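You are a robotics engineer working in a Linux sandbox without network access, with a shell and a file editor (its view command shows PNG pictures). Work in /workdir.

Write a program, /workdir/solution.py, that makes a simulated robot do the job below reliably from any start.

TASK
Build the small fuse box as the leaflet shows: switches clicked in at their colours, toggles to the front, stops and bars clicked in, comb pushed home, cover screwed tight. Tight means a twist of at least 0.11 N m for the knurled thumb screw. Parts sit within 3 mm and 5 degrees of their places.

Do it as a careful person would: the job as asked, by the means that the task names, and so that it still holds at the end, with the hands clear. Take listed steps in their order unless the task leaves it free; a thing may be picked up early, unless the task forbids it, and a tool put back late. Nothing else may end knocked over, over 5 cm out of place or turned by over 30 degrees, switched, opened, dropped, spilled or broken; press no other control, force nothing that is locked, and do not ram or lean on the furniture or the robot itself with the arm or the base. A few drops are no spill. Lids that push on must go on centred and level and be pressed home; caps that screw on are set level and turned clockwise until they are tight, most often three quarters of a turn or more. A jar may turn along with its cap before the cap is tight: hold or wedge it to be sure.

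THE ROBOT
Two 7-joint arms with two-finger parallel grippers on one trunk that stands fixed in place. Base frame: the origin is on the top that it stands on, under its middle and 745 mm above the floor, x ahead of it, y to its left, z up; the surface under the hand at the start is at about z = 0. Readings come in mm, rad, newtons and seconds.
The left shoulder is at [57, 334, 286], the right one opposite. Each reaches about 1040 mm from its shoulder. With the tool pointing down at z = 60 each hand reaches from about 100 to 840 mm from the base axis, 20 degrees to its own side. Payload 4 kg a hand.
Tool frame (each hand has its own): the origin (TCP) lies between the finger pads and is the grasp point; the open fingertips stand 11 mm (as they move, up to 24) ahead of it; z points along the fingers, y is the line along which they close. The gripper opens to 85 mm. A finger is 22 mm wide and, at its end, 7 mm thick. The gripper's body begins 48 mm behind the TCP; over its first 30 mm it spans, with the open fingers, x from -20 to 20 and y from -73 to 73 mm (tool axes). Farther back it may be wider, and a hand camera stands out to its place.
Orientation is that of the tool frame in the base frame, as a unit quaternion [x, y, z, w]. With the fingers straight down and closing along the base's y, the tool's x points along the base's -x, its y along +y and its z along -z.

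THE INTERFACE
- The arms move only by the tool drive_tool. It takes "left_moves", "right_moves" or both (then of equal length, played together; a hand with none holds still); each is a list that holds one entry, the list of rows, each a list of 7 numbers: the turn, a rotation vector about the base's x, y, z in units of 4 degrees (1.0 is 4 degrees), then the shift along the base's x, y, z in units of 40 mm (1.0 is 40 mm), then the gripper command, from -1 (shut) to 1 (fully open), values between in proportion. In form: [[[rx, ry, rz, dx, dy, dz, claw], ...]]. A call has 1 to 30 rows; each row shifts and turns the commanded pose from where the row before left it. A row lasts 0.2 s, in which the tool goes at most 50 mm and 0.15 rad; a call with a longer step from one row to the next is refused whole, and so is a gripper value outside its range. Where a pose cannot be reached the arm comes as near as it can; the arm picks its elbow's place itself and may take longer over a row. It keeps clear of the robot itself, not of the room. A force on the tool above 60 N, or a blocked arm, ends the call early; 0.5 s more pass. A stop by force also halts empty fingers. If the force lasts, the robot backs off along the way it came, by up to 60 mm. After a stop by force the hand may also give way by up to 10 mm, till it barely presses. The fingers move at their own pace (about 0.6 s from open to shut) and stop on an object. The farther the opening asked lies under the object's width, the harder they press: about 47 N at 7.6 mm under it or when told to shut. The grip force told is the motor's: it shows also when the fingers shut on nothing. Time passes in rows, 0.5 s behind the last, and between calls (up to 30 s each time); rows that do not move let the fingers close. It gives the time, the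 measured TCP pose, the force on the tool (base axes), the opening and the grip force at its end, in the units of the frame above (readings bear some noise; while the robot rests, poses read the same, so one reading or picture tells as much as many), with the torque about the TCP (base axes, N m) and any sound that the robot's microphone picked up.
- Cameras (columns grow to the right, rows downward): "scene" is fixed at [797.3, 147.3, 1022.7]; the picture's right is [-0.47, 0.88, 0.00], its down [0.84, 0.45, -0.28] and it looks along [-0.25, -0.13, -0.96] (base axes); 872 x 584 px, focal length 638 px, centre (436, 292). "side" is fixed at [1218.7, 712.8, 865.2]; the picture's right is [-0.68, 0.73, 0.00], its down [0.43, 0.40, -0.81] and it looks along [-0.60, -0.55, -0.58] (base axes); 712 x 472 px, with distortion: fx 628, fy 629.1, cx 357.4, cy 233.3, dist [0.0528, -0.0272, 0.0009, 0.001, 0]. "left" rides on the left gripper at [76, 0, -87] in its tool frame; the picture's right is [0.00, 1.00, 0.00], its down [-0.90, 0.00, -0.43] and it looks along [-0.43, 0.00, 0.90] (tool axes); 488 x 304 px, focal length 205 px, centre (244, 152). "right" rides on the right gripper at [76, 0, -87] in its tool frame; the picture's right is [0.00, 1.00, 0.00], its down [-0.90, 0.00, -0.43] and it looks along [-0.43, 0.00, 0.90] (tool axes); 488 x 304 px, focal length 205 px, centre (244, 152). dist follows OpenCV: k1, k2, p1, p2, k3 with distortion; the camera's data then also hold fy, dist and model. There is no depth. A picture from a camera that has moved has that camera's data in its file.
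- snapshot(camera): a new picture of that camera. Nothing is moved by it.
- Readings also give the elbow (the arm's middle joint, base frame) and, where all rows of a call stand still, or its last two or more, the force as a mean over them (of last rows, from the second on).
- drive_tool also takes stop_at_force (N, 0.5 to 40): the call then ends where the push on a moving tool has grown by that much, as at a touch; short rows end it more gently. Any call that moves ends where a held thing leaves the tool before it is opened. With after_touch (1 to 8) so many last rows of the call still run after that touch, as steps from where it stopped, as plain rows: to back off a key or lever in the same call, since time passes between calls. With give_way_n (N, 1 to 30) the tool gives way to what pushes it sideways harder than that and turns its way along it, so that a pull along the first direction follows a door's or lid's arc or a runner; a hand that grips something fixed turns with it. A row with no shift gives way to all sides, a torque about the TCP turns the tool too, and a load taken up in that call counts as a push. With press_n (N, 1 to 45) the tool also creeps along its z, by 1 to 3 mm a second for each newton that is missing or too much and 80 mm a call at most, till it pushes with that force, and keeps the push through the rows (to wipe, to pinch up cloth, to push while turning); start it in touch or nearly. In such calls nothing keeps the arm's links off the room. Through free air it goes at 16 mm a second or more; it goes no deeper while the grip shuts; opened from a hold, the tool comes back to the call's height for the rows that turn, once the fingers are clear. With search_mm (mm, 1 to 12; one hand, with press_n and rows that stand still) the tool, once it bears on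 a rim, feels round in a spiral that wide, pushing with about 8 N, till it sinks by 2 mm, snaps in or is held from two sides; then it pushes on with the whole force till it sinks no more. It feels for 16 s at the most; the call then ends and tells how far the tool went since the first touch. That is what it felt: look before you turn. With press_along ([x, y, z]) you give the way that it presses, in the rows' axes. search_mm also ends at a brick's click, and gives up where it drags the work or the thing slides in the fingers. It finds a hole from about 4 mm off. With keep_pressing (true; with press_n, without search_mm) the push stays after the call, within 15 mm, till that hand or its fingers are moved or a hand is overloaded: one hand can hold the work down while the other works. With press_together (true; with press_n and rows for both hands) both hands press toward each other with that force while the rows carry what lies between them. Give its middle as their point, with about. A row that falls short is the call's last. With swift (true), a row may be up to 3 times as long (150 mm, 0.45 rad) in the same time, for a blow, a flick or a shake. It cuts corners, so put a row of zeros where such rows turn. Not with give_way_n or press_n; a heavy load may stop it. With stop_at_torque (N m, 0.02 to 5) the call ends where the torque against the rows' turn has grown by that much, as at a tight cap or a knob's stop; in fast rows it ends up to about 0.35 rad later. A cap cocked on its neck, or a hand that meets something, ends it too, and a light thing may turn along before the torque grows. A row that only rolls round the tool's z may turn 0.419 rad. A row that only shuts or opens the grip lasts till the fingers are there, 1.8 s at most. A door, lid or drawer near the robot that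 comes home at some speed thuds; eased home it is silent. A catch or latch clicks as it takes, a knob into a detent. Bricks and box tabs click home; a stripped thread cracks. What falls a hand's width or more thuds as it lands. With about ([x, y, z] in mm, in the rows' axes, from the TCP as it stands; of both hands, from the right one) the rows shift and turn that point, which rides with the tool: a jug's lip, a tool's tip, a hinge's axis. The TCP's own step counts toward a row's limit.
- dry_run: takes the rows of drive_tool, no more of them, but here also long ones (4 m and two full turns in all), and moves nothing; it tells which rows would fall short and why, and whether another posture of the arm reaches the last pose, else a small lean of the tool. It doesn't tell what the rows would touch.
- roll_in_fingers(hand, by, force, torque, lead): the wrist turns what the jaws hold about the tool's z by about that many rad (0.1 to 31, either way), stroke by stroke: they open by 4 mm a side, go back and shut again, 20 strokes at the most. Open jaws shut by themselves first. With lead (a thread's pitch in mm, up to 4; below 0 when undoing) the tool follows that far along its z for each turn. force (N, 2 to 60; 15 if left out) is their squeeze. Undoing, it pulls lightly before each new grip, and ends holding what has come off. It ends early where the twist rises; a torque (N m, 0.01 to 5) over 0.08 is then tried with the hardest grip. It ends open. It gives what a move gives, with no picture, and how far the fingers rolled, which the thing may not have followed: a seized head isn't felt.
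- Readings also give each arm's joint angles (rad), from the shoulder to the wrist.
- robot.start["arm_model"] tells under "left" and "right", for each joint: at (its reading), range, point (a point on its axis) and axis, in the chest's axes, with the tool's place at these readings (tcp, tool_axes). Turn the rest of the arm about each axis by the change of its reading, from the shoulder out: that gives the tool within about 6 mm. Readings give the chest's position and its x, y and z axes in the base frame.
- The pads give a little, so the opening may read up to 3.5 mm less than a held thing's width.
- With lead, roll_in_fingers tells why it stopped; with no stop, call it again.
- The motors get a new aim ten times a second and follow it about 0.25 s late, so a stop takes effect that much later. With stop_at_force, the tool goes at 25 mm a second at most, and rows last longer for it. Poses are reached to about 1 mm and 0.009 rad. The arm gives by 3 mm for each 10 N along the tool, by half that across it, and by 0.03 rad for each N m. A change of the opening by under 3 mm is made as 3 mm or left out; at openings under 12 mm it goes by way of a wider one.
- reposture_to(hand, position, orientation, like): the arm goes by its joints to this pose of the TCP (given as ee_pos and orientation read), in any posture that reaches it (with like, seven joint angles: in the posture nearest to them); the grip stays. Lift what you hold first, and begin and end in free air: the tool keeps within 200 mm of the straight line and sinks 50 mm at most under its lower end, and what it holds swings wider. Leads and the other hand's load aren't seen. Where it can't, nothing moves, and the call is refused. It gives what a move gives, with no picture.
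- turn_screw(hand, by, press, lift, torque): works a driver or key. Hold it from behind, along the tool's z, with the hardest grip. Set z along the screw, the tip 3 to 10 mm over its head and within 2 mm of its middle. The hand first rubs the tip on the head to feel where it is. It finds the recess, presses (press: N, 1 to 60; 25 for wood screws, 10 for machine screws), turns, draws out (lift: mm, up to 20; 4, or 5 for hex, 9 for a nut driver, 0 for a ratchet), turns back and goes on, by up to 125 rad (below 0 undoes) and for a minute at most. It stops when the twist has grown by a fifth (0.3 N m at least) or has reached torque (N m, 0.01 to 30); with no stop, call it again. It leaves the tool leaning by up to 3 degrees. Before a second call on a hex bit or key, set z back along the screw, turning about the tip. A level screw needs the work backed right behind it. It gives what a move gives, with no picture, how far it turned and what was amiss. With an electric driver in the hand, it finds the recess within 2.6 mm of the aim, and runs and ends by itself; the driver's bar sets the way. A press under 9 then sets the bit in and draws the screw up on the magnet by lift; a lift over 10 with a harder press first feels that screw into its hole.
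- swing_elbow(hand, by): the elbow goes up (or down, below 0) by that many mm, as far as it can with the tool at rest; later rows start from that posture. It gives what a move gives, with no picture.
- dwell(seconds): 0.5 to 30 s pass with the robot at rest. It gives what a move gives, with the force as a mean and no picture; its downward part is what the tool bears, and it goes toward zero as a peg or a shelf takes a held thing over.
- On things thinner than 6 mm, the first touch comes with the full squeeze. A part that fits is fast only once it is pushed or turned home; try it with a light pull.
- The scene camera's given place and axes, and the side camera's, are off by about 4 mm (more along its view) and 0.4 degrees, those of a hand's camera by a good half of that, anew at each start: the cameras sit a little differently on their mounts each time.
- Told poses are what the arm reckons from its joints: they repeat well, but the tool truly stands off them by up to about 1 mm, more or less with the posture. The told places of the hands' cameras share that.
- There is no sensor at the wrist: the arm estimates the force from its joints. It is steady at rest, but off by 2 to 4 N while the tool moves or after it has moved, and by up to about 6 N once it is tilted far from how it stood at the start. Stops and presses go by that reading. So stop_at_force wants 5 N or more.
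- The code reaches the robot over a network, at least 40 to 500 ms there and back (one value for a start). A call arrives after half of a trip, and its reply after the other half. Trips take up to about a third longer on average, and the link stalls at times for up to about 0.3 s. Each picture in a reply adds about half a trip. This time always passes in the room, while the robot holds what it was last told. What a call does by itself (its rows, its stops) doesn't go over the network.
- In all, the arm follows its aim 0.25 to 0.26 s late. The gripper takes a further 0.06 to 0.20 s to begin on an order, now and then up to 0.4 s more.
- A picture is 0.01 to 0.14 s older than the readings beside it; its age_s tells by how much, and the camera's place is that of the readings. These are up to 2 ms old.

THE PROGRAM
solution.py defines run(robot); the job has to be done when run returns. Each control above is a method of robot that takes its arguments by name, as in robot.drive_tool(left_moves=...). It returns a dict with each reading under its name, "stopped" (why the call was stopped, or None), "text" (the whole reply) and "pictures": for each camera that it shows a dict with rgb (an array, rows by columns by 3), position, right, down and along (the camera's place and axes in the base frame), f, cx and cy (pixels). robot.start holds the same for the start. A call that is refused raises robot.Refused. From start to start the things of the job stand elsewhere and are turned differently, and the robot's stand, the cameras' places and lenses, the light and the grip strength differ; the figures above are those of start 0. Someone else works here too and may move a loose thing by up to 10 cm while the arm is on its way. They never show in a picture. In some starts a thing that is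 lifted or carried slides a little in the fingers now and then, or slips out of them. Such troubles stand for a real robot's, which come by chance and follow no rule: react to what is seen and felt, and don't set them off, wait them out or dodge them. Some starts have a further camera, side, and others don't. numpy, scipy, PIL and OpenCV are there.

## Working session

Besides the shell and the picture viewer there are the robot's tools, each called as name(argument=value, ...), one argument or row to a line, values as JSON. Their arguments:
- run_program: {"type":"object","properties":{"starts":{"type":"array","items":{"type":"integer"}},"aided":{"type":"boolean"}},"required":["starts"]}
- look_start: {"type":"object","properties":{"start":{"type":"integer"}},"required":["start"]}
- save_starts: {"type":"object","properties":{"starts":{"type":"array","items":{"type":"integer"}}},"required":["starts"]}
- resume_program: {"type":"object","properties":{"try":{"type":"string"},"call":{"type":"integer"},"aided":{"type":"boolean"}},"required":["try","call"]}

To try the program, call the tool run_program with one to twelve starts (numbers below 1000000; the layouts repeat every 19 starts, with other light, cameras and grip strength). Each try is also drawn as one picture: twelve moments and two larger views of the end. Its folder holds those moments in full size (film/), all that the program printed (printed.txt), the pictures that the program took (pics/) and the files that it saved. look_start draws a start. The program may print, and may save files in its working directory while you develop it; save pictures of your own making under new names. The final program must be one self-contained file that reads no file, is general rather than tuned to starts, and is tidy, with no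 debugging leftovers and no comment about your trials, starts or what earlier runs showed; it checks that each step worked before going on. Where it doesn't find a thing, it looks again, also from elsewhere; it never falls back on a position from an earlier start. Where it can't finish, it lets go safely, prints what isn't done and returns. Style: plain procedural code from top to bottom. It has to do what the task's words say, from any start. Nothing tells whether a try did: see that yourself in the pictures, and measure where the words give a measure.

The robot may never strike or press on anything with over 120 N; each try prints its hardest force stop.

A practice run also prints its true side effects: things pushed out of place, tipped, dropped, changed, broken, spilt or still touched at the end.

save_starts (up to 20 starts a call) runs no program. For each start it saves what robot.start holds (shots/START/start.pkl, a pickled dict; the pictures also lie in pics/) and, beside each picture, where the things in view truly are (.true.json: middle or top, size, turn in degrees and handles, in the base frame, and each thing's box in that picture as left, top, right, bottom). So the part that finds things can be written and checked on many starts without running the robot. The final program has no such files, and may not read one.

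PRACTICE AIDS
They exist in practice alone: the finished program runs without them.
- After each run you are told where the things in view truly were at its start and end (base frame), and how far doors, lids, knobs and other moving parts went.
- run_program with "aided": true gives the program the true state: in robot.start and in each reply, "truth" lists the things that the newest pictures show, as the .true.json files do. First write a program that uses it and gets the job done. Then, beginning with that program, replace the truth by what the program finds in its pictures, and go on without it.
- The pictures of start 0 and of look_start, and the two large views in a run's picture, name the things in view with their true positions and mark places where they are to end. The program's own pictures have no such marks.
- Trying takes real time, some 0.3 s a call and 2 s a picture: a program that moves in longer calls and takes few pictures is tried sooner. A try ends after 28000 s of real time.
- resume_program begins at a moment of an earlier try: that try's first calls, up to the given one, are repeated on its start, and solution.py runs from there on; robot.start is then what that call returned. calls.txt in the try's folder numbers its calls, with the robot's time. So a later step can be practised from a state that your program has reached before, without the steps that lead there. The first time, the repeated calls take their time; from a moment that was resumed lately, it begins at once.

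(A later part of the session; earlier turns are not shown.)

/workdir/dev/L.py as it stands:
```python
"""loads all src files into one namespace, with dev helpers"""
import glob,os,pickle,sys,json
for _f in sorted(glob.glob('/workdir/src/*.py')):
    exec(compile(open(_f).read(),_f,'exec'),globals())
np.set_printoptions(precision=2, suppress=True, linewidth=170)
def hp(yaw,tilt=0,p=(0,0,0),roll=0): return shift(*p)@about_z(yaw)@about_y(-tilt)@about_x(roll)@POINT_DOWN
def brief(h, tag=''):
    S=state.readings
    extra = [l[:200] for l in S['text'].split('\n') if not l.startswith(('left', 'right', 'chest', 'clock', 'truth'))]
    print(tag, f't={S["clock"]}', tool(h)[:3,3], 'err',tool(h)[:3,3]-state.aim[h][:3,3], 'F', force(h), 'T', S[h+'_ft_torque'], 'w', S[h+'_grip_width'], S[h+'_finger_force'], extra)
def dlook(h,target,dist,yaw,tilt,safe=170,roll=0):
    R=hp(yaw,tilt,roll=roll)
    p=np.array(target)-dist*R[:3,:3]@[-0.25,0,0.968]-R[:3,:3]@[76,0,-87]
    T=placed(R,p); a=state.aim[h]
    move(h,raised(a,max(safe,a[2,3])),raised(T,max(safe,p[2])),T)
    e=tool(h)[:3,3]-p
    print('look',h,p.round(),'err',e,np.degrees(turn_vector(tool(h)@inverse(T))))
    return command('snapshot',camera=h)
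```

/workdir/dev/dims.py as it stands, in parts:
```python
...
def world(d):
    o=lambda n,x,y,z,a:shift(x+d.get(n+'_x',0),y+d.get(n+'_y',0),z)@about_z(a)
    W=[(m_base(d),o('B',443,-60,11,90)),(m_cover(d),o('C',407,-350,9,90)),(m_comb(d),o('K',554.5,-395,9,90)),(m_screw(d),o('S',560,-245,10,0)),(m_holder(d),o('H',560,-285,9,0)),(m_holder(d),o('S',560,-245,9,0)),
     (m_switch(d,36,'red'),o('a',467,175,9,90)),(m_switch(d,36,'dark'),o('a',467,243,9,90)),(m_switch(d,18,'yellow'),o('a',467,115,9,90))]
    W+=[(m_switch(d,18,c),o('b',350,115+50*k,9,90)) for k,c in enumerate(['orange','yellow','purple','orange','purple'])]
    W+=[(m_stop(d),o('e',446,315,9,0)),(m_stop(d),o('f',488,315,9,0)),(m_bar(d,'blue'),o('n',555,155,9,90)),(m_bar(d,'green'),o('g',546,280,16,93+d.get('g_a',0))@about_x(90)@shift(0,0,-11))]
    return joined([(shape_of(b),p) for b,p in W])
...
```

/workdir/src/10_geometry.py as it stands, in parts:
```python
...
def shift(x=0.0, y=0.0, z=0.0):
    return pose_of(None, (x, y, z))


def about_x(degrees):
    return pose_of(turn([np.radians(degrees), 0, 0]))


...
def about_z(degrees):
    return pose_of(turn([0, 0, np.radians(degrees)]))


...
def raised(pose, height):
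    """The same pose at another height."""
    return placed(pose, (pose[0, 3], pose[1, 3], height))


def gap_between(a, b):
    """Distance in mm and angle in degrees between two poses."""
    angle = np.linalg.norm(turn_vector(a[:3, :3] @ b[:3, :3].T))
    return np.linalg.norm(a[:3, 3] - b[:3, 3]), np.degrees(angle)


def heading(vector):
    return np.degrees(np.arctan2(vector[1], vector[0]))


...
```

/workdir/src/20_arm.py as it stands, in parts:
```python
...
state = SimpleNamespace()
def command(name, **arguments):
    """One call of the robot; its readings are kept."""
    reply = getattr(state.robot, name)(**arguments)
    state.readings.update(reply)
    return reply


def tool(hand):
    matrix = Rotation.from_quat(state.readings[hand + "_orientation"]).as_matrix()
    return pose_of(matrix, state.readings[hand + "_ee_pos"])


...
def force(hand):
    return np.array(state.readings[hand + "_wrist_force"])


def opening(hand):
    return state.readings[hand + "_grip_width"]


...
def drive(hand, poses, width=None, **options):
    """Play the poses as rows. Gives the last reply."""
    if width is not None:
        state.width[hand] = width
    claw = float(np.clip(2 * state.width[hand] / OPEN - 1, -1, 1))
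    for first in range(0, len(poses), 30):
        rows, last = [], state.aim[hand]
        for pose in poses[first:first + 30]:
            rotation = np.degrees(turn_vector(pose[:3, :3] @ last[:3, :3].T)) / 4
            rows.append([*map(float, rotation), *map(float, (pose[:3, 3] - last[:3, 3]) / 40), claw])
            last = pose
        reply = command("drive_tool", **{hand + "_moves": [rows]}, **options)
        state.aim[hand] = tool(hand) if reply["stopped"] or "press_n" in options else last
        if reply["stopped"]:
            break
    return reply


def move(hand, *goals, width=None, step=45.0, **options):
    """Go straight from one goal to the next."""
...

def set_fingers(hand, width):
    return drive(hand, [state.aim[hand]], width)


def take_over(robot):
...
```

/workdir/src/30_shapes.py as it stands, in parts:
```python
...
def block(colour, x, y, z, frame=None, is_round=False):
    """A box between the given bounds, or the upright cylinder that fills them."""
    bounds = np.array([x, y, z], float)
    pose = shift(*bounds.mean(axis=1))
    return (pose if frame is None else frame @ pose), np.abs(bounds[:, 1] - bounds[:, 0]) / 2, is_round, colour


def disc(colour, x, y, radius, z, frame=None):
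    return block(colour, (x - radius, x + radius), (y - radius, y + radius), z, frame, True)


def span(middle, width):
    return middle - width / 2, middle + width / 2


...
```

View /workdir/pics/v.png

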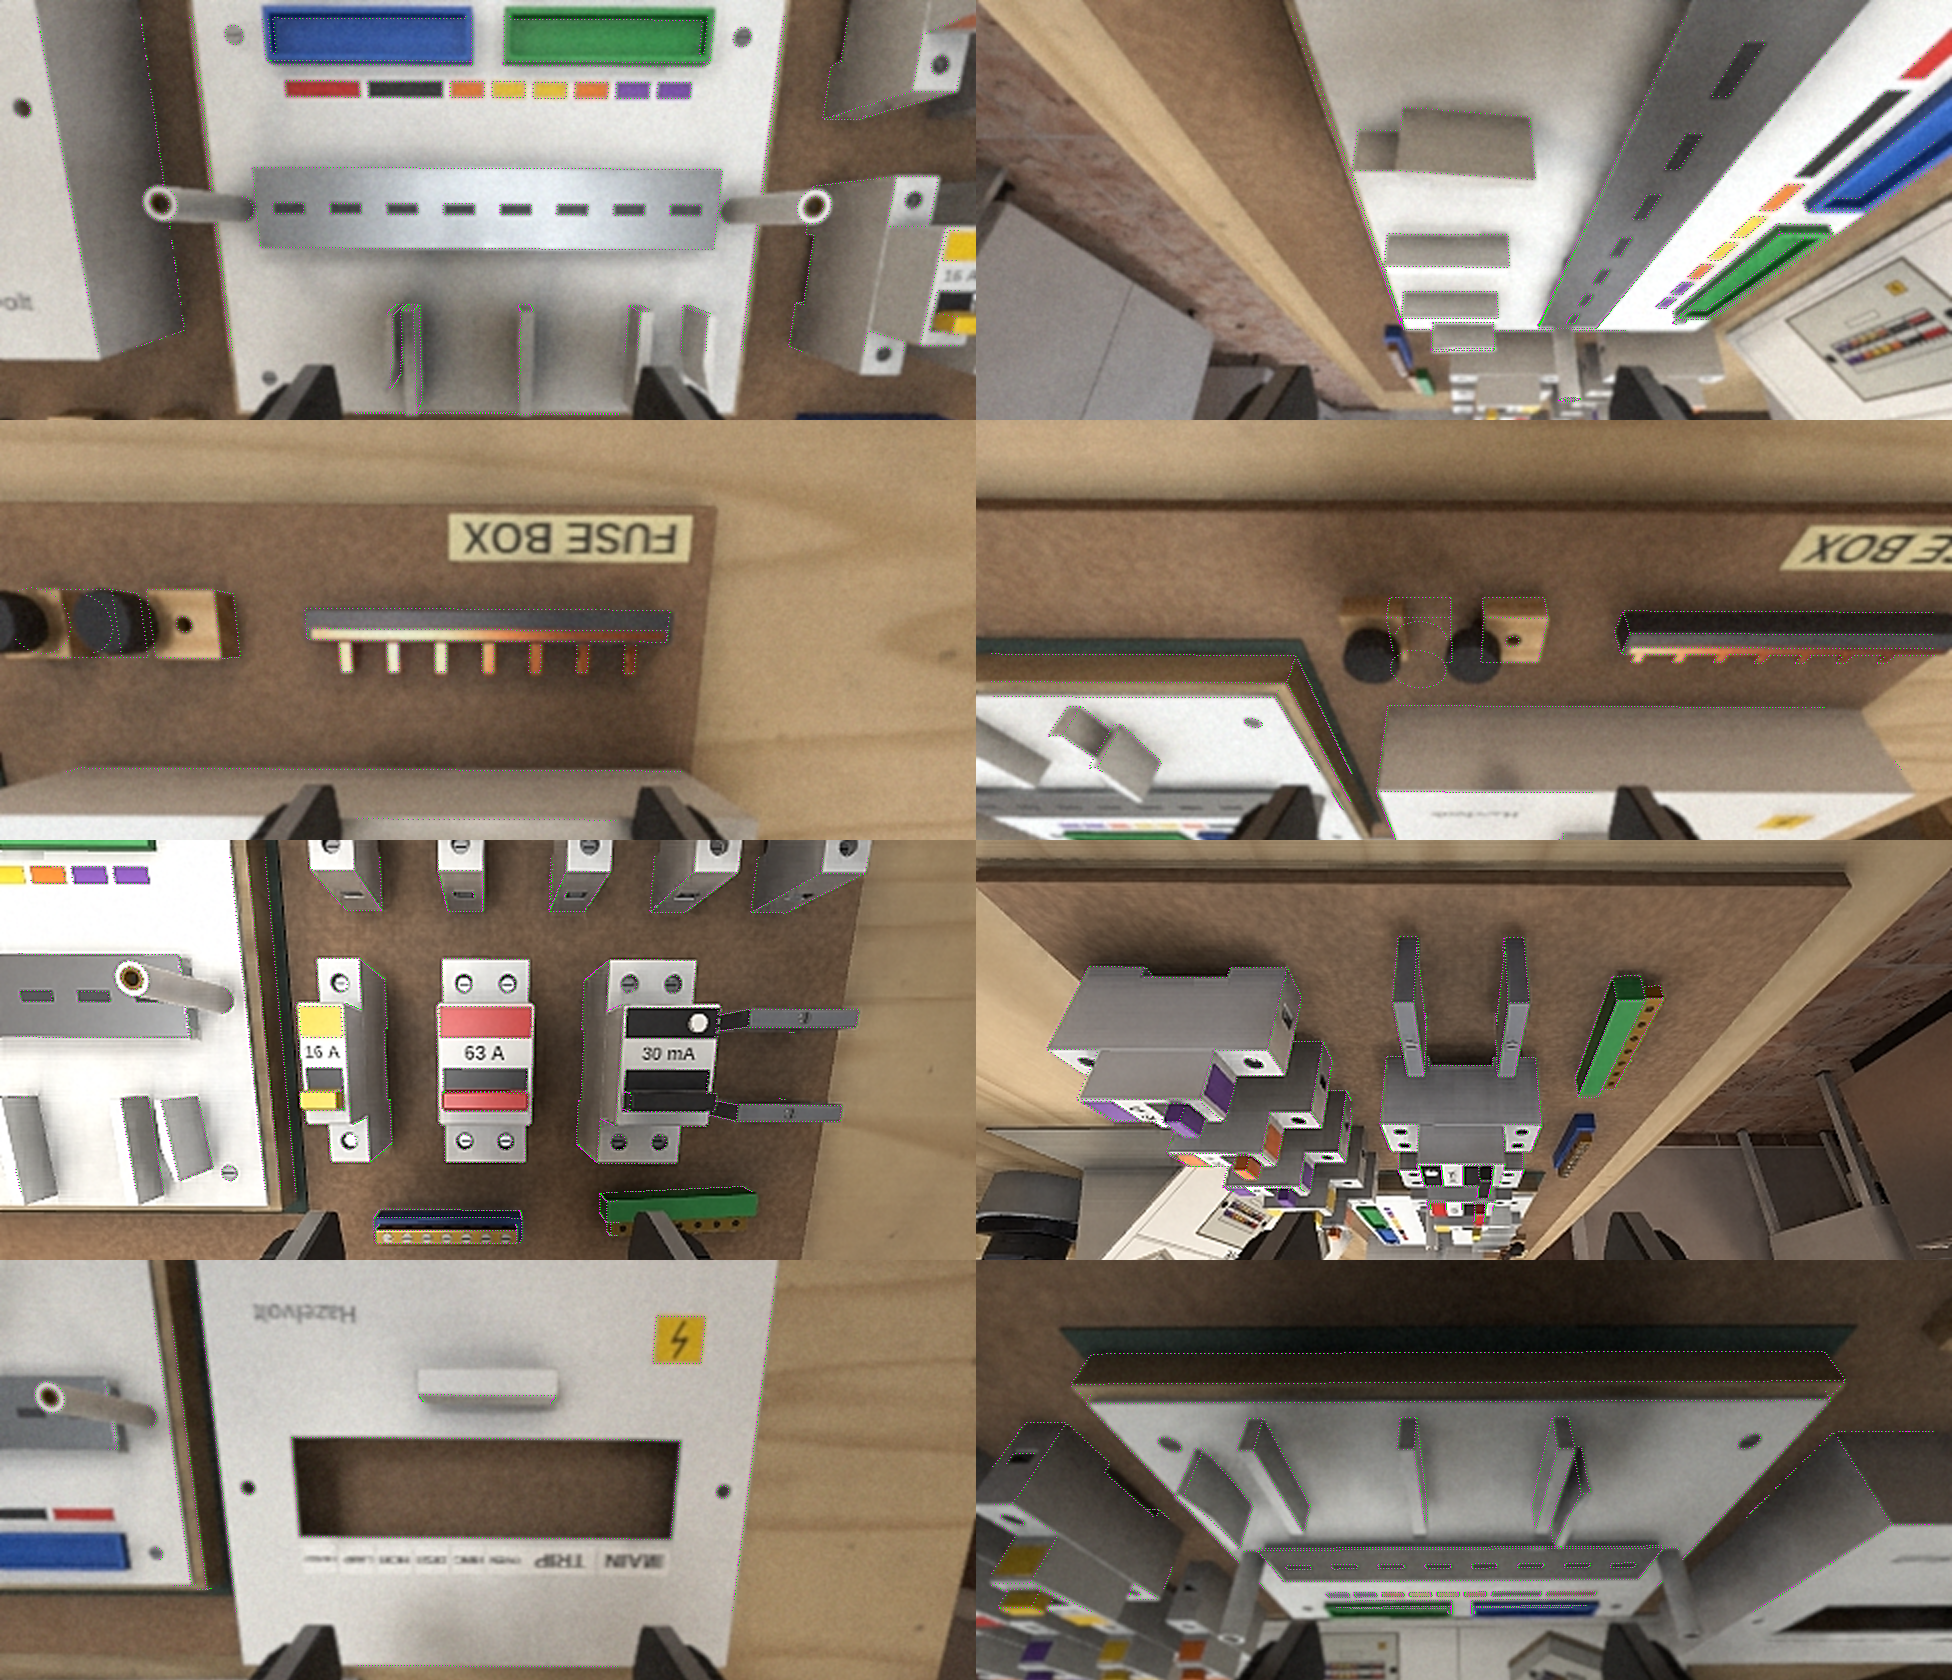

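```bash
cd /workdir/dev && sed -i "s/560,-245,/560,-230,/g" dims.py && python3 dims.py | tail -2 | tr ' ' '\n' | grep -E '^(hr|hz|kr|ow|oh|or|S_x|S_y)=' | tr '\n' ' '; cd /workdir && cat > src/35_parts.py <<'E'
# ---------------------------------------------------------------- the kit (mm; y to the back, z up from the foot)

PLATE_TOP, RAIL_TOP, RAIL_Y = 21.8, 29.2, 5.0
POST_X, POST_TOP = 113.3, 69.0
POCKET_X, POCKET_Y = 50.0, 76.0
RIB_TOP, COMB_X = 37.0, 27.0
NOTCH, SHOULDER, NOSE_TOP = 5.7, 43.6, 65.7
COVER_TOP, HANDLE_Y = 50.0, -39.0
SWITCH_ROW = [("red", 36), ("dark", 36), ("orange", 18), ("yellow", 18), ("yellow", 18), ("orange", 18),
              ("purple", 18), ("purple", 18)]
SWITCH_X = np.cumsum([width for _, width in SWITCH_ROW]) - [width / 2 for _, width in SWITCH_ROW] - 90


def switch_blocks(colour, width):
    side, top = span(0, width - 0.5), span(NOSE_TOP, 0.4)
    blocks = [block("grey", side, (-42.5, 42.5), (NOTCH, SHOULDER)),
              block("grey", side, (-42.5, -18.2), (0, NOTCH + 1)),
              block("grey", side, (18.2, 42.5), (0, NOTCH + 1)),
              block("grey", side, (-22.4, 22.4), (SHOULDER - 1, NOSE_TOP)),
              block(colour, span(0, width - 2.6), (10.2, 21.1), top),
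              block("dark", span(0, width - 4.6), (-16.9, -0.9), top),
              block(colour, span(0, width - 5), (-15.8, -9.4), (NOSE_TOP, 73.5)),
              block(colour, span(0, width - 2.6), span(-22.4, 0.4), (48.4, 64.5))]
    for x in np.arange(9 - width / 2, width / 2, 18):
        for end in (1, -1):
            blocks.append(disc("steel", x, 33.1 * end, 3.3, span(SHOULDER, 0.2)))
            blocks.append(block("dark", span(x, 9), span(42.5 * end, 0.2), (17.4, 23.5)))
    return blocks


def stop_blocks():
    side = span(0, 7.7)
    return [block("slate", side, (-24, 24), (NOTCH, 33.7)),
            block("slate", side, (-24, -18.2), (0, NOTCH + 1)), block("slate", side, (18.2, 24), (0, NOTCH + 1))]


def bar_blocks(colour):
    return [block(colour, (-40, 40), (-7, 7), (0, 12)), block("brass", span(0, 73.8), span(0, 7.4), (11, 21.2))]


def comb_blocks():
    return [block("slate", span(0, 131), (-11.5, -0.4), (0, 13.2)),
            block("copper", span(0, 127), (-4.3, -0.6), span(13.2, 0.6)),
            *[block("copper", span(18 * tooth, 4.3), (-1, 11.3), (5.8, 7.2)) for tooth in range(-3, 4)]]


def screw_blocks():
    return [disc("dark", 0, 0, 11, (12, 26)), disc("dark", 0, 0, 2.5, (0, 13))]


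def holder_blocks():
    return [block("wood", (-12, 12), (-12, 12), (0, 12)), disc("dark", 0, 0, 2.8, span(12, 0.2))]


def cover_blocks():
    lid, wall, paint = (COVER_TOP - 2.5, COVER_TOP), (0, COVER_TOP), span(COVER_TOP, 0.2)
    blocks = [block("white", (-125, 125), (-95, RAIL_Y - 23.3), lid),
              block("white", (-125, 125), (RAIL_Y + 23.3, 95), lid),
              block("white", span(0, 58), span(HANDLE_Y, 10), (COVER_TOP - 1, 67)),
              block("yellow", (-96.2, -74.3), (-70.8, -51.4), paint)]
    for end in (1, -1):
        blocks += [block("white", (90.4 * end, 125 * end), (-95, 95), lid),
                   block("white", (122.5 * end, 125 * end), (-95, 95), wall),
                   block("white", (-125, 125), (92.5 * end, 95 * end), wall),
                   disc("dark", POST_X * end, RAIL_Y, 3.1, paint)]
    return blocks


def base_blocks():
    paint, rim = span(PLATE_TOP, 0.2), (PLATE_TOP, 26.2)
    blocks = [block("wood", (-130, 130), (-99, 99), (0, 16.2)),
              block("white", span(0, 250.3), span(0, 190.4), (15, PLATE_TOP)),
              block("steel", span(0, 204.7), span(RAIL_Y, 34.8), (RAIL_TOP - 1.2, RAIL_TOP))]
    blocks += [block(colour, span(x, width - 3.4), (52.9, 59.3), paint)
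               for x, (colour, width) in zip(SWITCH_X, SWITCH_ROW)]
    blocks += [block("dark", span(25 * slot, 13.7), span(RAIL_Y, 4.6), span(RAIL_TOP, 0.2))
               for slot in np.arange(-3.5, 4)]
    blocks += [block("white", span(x, 5.7), (-89, -39.5), (PLATE_TOP, RIB_TOP)) for x in (-35, 18, 71)]
    for colour, end in (("blue", -1), ("green", 1)):
        pocket = shift(POCKET_X * end, POCKET_Y)
        guide = shift(COMB_X + 68.5 * end, -39.6) @ about_z(4.7 * end)
        blocks += [block(colour, (-41, 41), (-8, 8), span(PLATE_TOP, 0.6), pocket),
                   block("white", span(0, 3.3), (-35.4, 0), (PLATE_TOP, 44.3), guide),
                   disc("white", POST_X * end, RAIL_Y, 5.9, (PLATE_TOP, POST_TOP)),
                   disc("brass", POST_X * end, RAIL_Y, 3.4, span(POST_TOP, 0.2))]
        for side in (1, -1):
            blocks += [block(colour, (-43.5, 43.5), (7.6 * side, 10.3 * side), rim, pocket),
                       block(colour, (40.8 * side, 43.5 * side), (-10.3, 10.3), rim, pocket),
                       disc("steel", 108.2 * end, 77.2 * side, 3.7, span(PLATE_TOP, 0.6))]
    return blocks


def fingertip(width):
    """How far the fingertips stand ahead of the TCP at this opening."""
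    return np.sqrt(57.4 ** 2 - (width / 2 - 5.5) ** 2) - 32.8


def gripper_blocks(width):
    """The hand in its tool frame."""
    tip, inner = fingertip(width), width / 2
    knuckle = np.array([65 + 0.12 * width, -66 - 0.3 * width])
    blocks = [block("dark", (-20, 20), (-42, 42), (-105, -48)), disc("dark", 0, 0, 40, (-175, -102)),
              block("dark", (-56, -30), (-18, 18), (-124, -86)), block("dark", (63, 100), (-21, 21), (-120, -92)),
              block("dark", (35, 70), (-8, 8), (-128, -105))]
    for side in (about_z(0), about_z(180)):
        blocks += [block("dark", (-11, 11), (inner, inner + 7), (tip - 37, tip), side),
                   block("dark", (-9, 9), (inner + 6, inner + 13), (tip - 40, tip - 6), side),
                   block("dark", (-14, 14), (inner + 3, inner + 21), (tip - 52, tip - 36), side)]
        for start, end, across in (([inner + 25, tip - 44], knuckle - [7, 0], 14), ([inner + 8, tip - 46], [13, -80], 20)):
            way = np.subtract(end, start)
            link = side @ shift(0, *start) @ about_x(heading(way))
            blocks.append(block("dark", (-across, across), (-3, np.hypot(*way)), (-7, 7), link))
    return blocks


E
python3 - <<'E'
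s=open('/workdir/src/20_arm.py').read()
s=s.replace('''        state.aim[hand] = tool(hand) if reply["stopped"] or "press_n" in options else last
        if reply["stopped"]:
            break
''','''        cut_short = reply["stopped"] or "out of reach" in reply["text"]
        state.aim[hand] = tool(hand) if cut_short or "press_n" in options else last
        if cut_short:
            break
''')
s=s.replace('''def set_fingers(''','''def settle(hand, goal, width=None, step=45.0):
    """Go to a goal in free air and take out what the arm stands off its aim."""
    move(hand, goal, width=width, step=step)
    for _ in range(2):
        distance, angle = gap_between(tool(hand), goal)
        if distance < 0.5 and angle < 0.3:
            break
        state.aim[hand] = tool(hand)
        move(hand, goal)
    return gap_between(tool(hand), goal)[0] < 2.5


def set_fingers(''')
open('/workdir/src/20_arm.py','w').write(s)
E
cat >> dev/L.py <<'E'
def tr(*names):
    for t in state.readings.get('truth') or []:
        if any(n in t['name'] for n in names): print('   T',t['name'],t['centre'],t['yaw'],t['tilt'],{k:v for k,v in t.items() if k not in('name','centre','size','yaw','tilt','box','foot_top_z')} or '')
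def snap(c='scene'): return command('snapshot',camera=c)
def carry(h,T,safe=170,**k):
    a=state.aim[h]; move(h,raised(a,max(safe,a[2,3])),raised(T,max(safe,T[2,3])),**k); settle(h,T)
def short(h,tag=''):
    S=state.readings
    extra = [l[:160] for l in S['text'].split('\n') if not l.startswith(('left_', 'right_', 'chest', 'clock', 'truth')) and 'joints allow' not in l]
    print(tag, tool(h)[:3,3], 'e',(tool(h)[:3,3]-state.aim[h][:3,3]).round(1), 'F', force(h), 'w', S[h+'_grip_width'], extra or '')
E
cat > solution.py <<'E'
import sys; sys.path.insert(0, '/workdir/dev')
from L import *
def run(robot):
    take_over(robot)
    h='left'
    move('right', hp(0,0,(400,-450,300)))
    B=shift(442.6,-60.3,11)@about_z(90)
    for k,(src,ex,ey) in enumerate([((467,175),0,0),((467,243),1.5,1.2),((350,115),2.5,0)]):
        P=shift(*src,9)@about_z(90)
        G=shift(4 if k==2 else 0,0,SHOULDER+3+22)@POINT_DOWN
        carry(h,shift(0,0,40)@P@G,width=60)
        settle(h,P@G); set_fingers(h,0); short(h,'grip')
        S=B@shift(SWITCH_X[k]+ex,RAIL_Y+ey,RAIL_TOP-NOTCH)
        carry(h,shift(0,0,9)@S@G); short(h,'above'); snap(h)
        for z in np.r_[6:-12:-1.5]:
            move(h,shift(0,0,z)@S@G); short(h,f'z{z}')
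            if 'click' in state.readings['text']: break
        move(h,shift(0,0,0)@S@G); short(h,'rest'); snap(); tr(['main','earth trip','orange'][k],'base')
        move(h,shift(0,0,2)@S@G); short(h,'pull')
        move(h,shift(0,0,0)@S@G)
        move(h,S@shift(-ex,-ey,0)@G); short(h,'slide'); snap(); tr(['main','earth trip','orange'][k],'base')
        set_fingers(h,60); move(h,shift(0,0,50)@S@G); snap(h)
E
```

```text
hr=9.8 hz=12.1? kr=3.0? ow=24.1 oh=11.9 or=2.7 S_x=-0.0 S_y=-0.5 
```

run_program(
  starts=[15],
  aided=true,
)

```text
start 15: the program ran to its end; ended at 139 s after 103 calls; force stops 0; side effects: none; picture: runs/010_start15/film.png
truly, at the start (base frame, mm): fuse box base middle [443.0, -60.0, 46.0], turned 90.0 degrees; busbar comb middle [554.0, -395.0, 16.0], turned 90.0 degrees; fuse box cover middle [407.0, -350.0, 43.0], turned 90.0 degrees; main switch middle [467.0, 175.0, 46.0], turned 90.0 degrees; earth trip middle [467.0, 243.0, 46.0], turned 90.0 degrees; orange breaker middle [350.0, 115.0, 46.0], turned 90.0 degrees; yellow breaker middle [350.0, 165.0, 46.0], turned 90.0 degrees; yellow breaker middle [467.0, 115.0, 46.0], turned 90.0 degrees; orange breaker middle [350.0, 265.0, 46.0], turned 90.0 degrees; purple breaker middle [350.0, 215.0, 46.0], turned 90.0 degrees; purple breaker middle [350.0, 315.0, 46.0], turned 90.0 degrees; rail end stop middle [446.0, 315.0, 26.0], turned 180.0 degrees; rail end stop middle [488.0, 315.0, 26.0], turned 180.0 degrees; neutral bar middle [555.0, 155.0, 20.0], turned 90.0 degrees; earth bar middle [546.0, 280.0, 16.0], turned 93.0 degrees; knurled thumb screw middle [560.0, -270.0, 22.0], turned 148.0 degrees
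truly, at the end (base frame, mm): fuse box base middle [443.0, -60.0, 46.0], turned 90.0 degrees; busbar comb middle [554.0, -395.0, 16.0], turned 90.0 degrees; fuse box cover middle [407.0, -350.0, 43.0], turned 90.0 degrees; main switch middle [437.0, -132.0, 73.0], turned 90.0 degrees; earth trip middle [438.0, -96.0, 73.0], turned 90.0 degrees; orange breaker middle [438.0, -69.0, 73.0], turned 90.0 degrees; yellow breaker middle [350.0, 165.0, 46.0], turned 90.0 degrees; yellow breaker middle [467.0, 115.0, 46.0], turned 90.0 degrees; orange breaker middle [350.0, 265.0, 46.0], turned 90.0 degrees; purple breaker middle [350.0, 215.0, 46.0], turned 90.0 degrees; purple breaker middle [350.0, 315.0, 46.0], turned 90.0 degrees; rail end stop middle [446.0, 315.0, 26.0], turned 180.0 degrees; rail end stop middle [488.0, 315.0, 26.0], turned 180.0 degrees; neutral bar middle [555.0, 155.0, 20.0], turned 90.0 degrees; earth bar middle [546.0, 280.0, 16.0], turned 93.0 degrees; knurled thumb screw middle [571.0, -258.0, 20.0], turned 178.0 degrees
 105.1] e [ 0.8 -0.3  0.5] F [ 2.5 -0.3  0. ] w 45.2 
z0.0 [437.2 -95.1 105. ] e [ 0.8 -0.3  1.9] F [ 2.7 -0.3  1.8] w 45.2 
z-1.5 [437.3 -95.2 104.9] e [ 0.9 -0.4  3.3] F [2.3 0.4 5.9] w 45.2 
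z-3.0 [437.3 -95.3 104.8] e [ 0.9 -0.5  4.7] F [1.8 1.2 7.8] w 45.2 
z-4.5 [437.3 -95.3 104.8] e [ 0.9 -0.5  6.2] F [ 0.9  1.  10.5] w 45.2 
z-6.0 [437.4 -95.6 104.8] e [ 1.  -0.8  7.7] F [ 0.5  0.9 12.4] w 45.2 
z-7.5 [437.3 -95.8 104.8] e [ 0.9 -1.   9.2] F [-0.1  1.4 14.6] w 45.2 
z-9.0 [437.5 -95.9 104.8] e [ 1.1 -1.1 10.7] F [-0.3  2.  16.9] w 45.2 
z-10.5 [437.7 -96.  104.8] e [ 1.3 -1.2 12.2] F [-0.9  2.6 18.3] w 45.2 
rest [436.8 -95.3 104.8] e [ 0.4 -0.5  1.7] F [ 3.4 -0.4  2.3] w 45.2 
   T fuse box base [443.0, -60.0, 46.0] 90.0 0 
   T earth trip [437.0, -96.0, 73.0] 90.0 1 
pull [437.  -95.4 104.9] e [ 0.6 -0.6 -0.2] F [ 2.4  0.8 -1.1] w 45.2 
slide [437.2 -95.6 104.7] e [-0.4  0.7  1.6] F [1.7 0.8 4.6] w 45.2 
   T fuse box base [443.0, -60.0, 46.0] 90.0 0 
   T earth trip [437.0, -96.0, 73.0] 90.0 0 
grip [349.8 118.6  76.8] e [-0.2 -0.4 -0.8] F [1.1 0.3 0.8] w 44.7 
above [437.3 -62.4 112.2] e [-0.3  0.4  0.1] F [1.6 1.1 0.3] w 44.7 
z6.0 [437.2 -62.4 109.1] e [-0.4  0.4  0. ] F [2.1 0.8 0.6] w 44.7 
z4.5 [437.3 -62.3 107.3] e [-0.3  0.5 -0.3] F [1.7 0.2 0.4] w 44.7 
z3.0 [437.3 -62.2 106. ] e [-0.3  0.6 -0.1] F [2.  0.7 0.7] w 44.7 
z1.5 [437.1 -62.2 104.5] e [-0.5  0.6 -0.1] F [1.5 2.1 2.1] w 44.7 
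z0.0 [437.3 -62.7 104.1] e [-0.3  0.1  1. ] F [1.7 2.1 3.6] w 44.7 
z-1.5 [437.4 -62.9 104.1] e [-0.2 -0.1  2.5] F [1.7 2.5 6.8] w 44.7 
z-3.0 [437.5 -63.1 104. ] e [-0.1 -0.3  3.9] F [ 1.1  2.8 10.6] w 44.7 
z-4.5 [437.4 -64.  104.3] e [-0.2 -1.2  5.7] F [ 0.4  1.2 10.7] w 44.7 
z-6.0 [437.6 -64.1 104.3] e [ 0.  -1.3  7.2] F [ 0.2  1.8 12.4] w 44.7 
z-7.5 [437.8 -64.1 104.2] e [ 0.2 -1.3  8.6] F [-0.6  2.4 15.9] w 44.7 
z-9.0 [437.8 -64.2 104.1] e [ 0.2 -1.4 10. ] F [-1.   3.  17.6] w 44.7 
z-10.5 [437.7 -64.1 104. ] e [ 0.1 -1.3 11.4] F [-1.9  4.4 20.1] w 44.7 
rest [437.4 -63.3 104. ] e [-0.2 -0.5  0.9] F [ 1.5 -1.7  3.4] w 44.7 
   T fuse box base [443.0, -60.0, 46.0] 90.0 0 
   T orange breaker [437.0, -67.0, 73.0] 90.0 2 
   T orange breaker [350.0, 265.0, 46.0] 90.0 0 
pull [437.3 -62.9 104.2] e [-0.3 -0.1 -0.9] F [ 1.5 -3.5  0.3] w 44.7 
slide [437.7 -63.8 104. ] e [0.1 1.5 0.9] F [0.8 2.  3.7] w 44.7 
   T fuse box base [443.0, -60.0, 46.0] 90.0 0 
   T orange breaker [438.0, -68.0, 73.0] 90.0 1 
   T orange breaker [350.0, 265.0, 46.0] 90.0 0
```

```bash
cd /workdir; ls; ls src dev runs; cat runs/010_start15/printed.txt | head -120
```

```text
cam.py
dev
lay.py
mont.py
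pics
runs
shots
solution.py
src
start0
dev:
D.py
L.py
__pycache__
bundle.py
cal.pkl
dims.pkl
dims.py
kin.py
lib0.py

runs:
002_start15
003_start15
004_start15
005_start34
007_start15
008_start15
009_start15
010_start15

src:
00_head.py
05_colours.py
10_geometry.py
20_arm.py
30_shapes.py
35_parts.py
grip [467.  175.3  77.8] e [0.  0.3 0.2] F [0.5 1.1 1.2] w 45.2 
above [ 437.3 -131.4  113.1] e [-0.3  0.9  1. ] F [ 1.1  2.6 -1.3] w 45.2 
z6.0 [ 437.3 -132.   109.2] e [-0.3  0.3  0.1] F [ 0.8  1.6 -1.2] w 45.2 
z4.5 [ 437.4 -131.8  107.3] e [-0.2  0.5 -0.3] F [ 1.3 -0.1 -1.1] w 45.2 
z3.0 [ 437.2 -131.8  105.8] e [-0.4  0.5 -0.3] F [2.7 0.  0.4] w 45.2 
z1.5 [ 437.4 -132.   105.1] e [-0.2  0.3  0.5] F [ 1.5 -0.3  1.8] w 45.2 
z0.0 [ 437.5 -132.1  105. ] e [-0.1  0.2  1.9] F [1.3 0.1 4.4] w 45.2 
z-1.5 [ 437.6 -132.2  105. ] e [0.  0.1 3.4] F [1.  0.4 7.8] w 45.2 
z-3.0 [ 437.8 -132.2  104.9] e [0.2 0.1 4.8] F [0.7 1.2 9.4] w 45.2 
z-4.5 [ 437.7 -132.2  104.9] e [0.1 0.1 6.3] F [ 0.5  2.1 11.7] w 45.2 
z-6.0 [ 437.8 -132.2  104.9] e [0.2 0.1 7.8] F [ 0.8  2.5 13.8] w 45.2 
z-7.5 [ 437.8 -132.3  104.9] e [0.2 0.  9.3] F [ 0.6  2.7 15. ] w 45.2 
z-9.0 [ 437.8 -132.3  104.8] e [ 0.2  0.  10.7] F [ 0.1  3.5 18. ] w 45.2 
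z-10.5 [ 437.9 -132.4  104.8] e [ 0.3 -0.1 12.2] F [-0.3  4.  19.6] w 45.2 
rest [ 437.6 -132.1  105. ] e [0.  0.2 1.9] F [2.2 0.1 4.6] w 45.2 
   T fuse box base [443.0, -60.0, 46.0] 90.0 0 
   T main switch [438.0, -132.0, 73.0] 90.0 1 
pull [ 437.3 -131.9  105.1] e [-0.3  0.4  0. ] F [2.  0.  1.2] w 45.2 
slide [ 437.3 -132.   105. ] e [-0.3  0.3  1.9] F [ 1.6 -0.3  4.3] w 45.2 
   T fuse box base [443.0, -60.0, 46.0] 90.0 0 
   T main switch [437.0, -132.0, 73.0] 90.0 0 
grip [467.1 243.5  77.5] e [ 0.1  0.5 -0.1] F [-0.5  0.4  1.8] w 45.2 
above [435.8 -94.5 111.3] e [-0.6  0.3 -0.8] F [ 1.2  0.7 -1.8] w 45.2 
z6.0 [436.7 -94.9 108.8] e [ 0.3 -0.1 -0.3] F [2.7 1.1 0.8] w 45.2 
z4.5 [436.6 -95.  107.3] e [ 0.2 -0.2 -0.3] F [ 2.6  1.7 -0.1] w 45.2 
z3.0 [437.  -95.2 105.9] e [ 0.6 -0.4 -0.2] F [ 1.9  0.2 -0.7] w 45.2 
z1.5 [437.2 -95.1 105.1] e [ 0.8 -0.3  0.5] F [ 2.5 -0.3  0. ] w 45.2 
z0.0 [437.2 -95.1 105. ] e [ 0.8 -0.3  1.9] F [ 2.7 -0.3  1.8] w 45.2 
z-1.5 [437.3 -95.2 104.9] e [ 0.9 -0.4  3.3] F [2.3 0.4 5.9] w 45.2 
z-3.0 [437.3 -95.3 104.8] e [ 0.9 -0.5  4.7] F [1.8 1.2 7.8] w 45.2 
z-4.5 [437.3 -95.3 104.8] e [ 0.9 -0.5  6.2] F [ 0.9  1.  10.5] w 45.2 
z-6.0 [437.4 -95.6 104.8] e [ 1.  -0.8  7.7] F [ 0.5  0.9 12.4] w 45.2 
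z-7.5 [437.3 -95.8 104.8] e [ 0.9 -1.   9.2] F [-0.1  1.4 14.6] w 45.2 
z-9.0 [437.5 -95.9 104.8] e [ 1.1 -1.1 10.7] F [-0.3  2.  16.9] w 45.2 
z-10.5 [437.7 -96.  104.8] e [ 1.3 -1.2 12.2] F [-0.9  2.6 18.3] w 45.2 
rest [436.8 -95.3 104.8] e [ 0.4 -0.5  1.7] F [ 3.4 -0.4  2.3] w 45.2 
   T fuse box base [443.0, -60.0, 46.0] 90.0 0 
   T earth trip [437.0, -96.0, 73.0] 90.0 1 
pull [437.  -95.4 104.9] e [ 0.6 -0.6 -0.2] F [ 2.4  0.8 -1.1] w 45.2 
slide [437.2 -95.6 104.7] e [-0.4  0.7  1.6] F [1.7 0.8 4.6] w 45.2 
   T fuse box base [443.0, -60.0, 46.0] 90.0 0 
   T earth trip [437.0, -96.0, 73.0] 90.0 0 
grip [349.8 118.6  76.8] e [-0.2 -0.4 -0.8] F [1.1 0.3 0.8] w 44.7 
above [437.3 -62.4 112.2] e [-0.3  0.4  0.1] F [1.6 1.1 0.3] w 44.7 
z6.0 [437.2 -62.4 109.1] e [-0.4  0.4  0. ] F [2.1 0.8 0.6] w 44.7 
z4.5 [437.3 -62.3 107.3] e [-0.3  0.5 -0.3] F [1.7 0.2 0.4] w 44.7 
z3.0 [437.3 -62.2 106. ] e [-0.3  0.6 -0.1] F [2.  0.7 0.7] w 44.7 
z1.5 [437.1 -62.2 104.5] e [-0.5  0.6 -0.1] F [1.5 2.1 2.1] w 44.7 
z0.0 [437.3 -62.7 104.1] e [-0.3  0.1  1. ] F [1.7 2.1 3.6] w 44.7 
z-1.5 [437.4 -62.9 104.1] e [-0.2 -0.1  2.5] F [1.7 2.5 6.8] w 44.7 
z-3.0 [437.5 -63.1 104. ] e [-0.1 -0.3  3.9] F [ 1.1  2.8 10.6] w 44.7 
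z-4.5 [437.4 -64.  104.3] e [-0.2 -1.2  5.7] F [ 0.4  1.2 10.7] w 44.7 
z-6.0 [437.6 -64.1 104.3] e [ 0.  -1.3  7.2] F [ 0.2  1.8 12.4] w 44.7 
z-7.5 [437.8 -64.1 104.2] e [ 0.2 -1.3  8.6] F [-0.6  2.4 15.9] w 44.7 
z-9.0 [437.8 -64.2 104.1] e [ 0.2 -1.4 10. ] F [-1.   3.  17.6] w 44.7 
z-10.5 [437.7 -64.1 104. ] e [ 0.1 -1.3 11.4] F [-1.9  4.4 20.1] w 44.7 
rest [437.4 -63.3 104. ] e [-0.2 -0.5  0.9] F [ 1.5 -1.7  3.4] w 44.7 
   T fuse box base [443.0, -60.0, 46.0] 90.0 0 
   T orange breaker [437.0, -67.0, 73.0] 90.0 2 
   T orange breaker [350.0, 265.0, 46.0] 90.0 0 
pull [437.3 -62.9 104.2] e [-0.3 -0.1 -0.9] F [ 1.5 -3.5  0.3] w 44.7 
slide [437.7 -63.8 104. ] e [0.1 1.5 0.9] F [0.8 2.  3.7] w 44.7 
   T fuse box base [443.0, -60.0, 46.0] 90.0 0 
   T orange breaker [438.0, -68.0, 73.0] 90.0 1 
   T orange breaker [350.0, 265.0, 46.0] 90.0 0 
```

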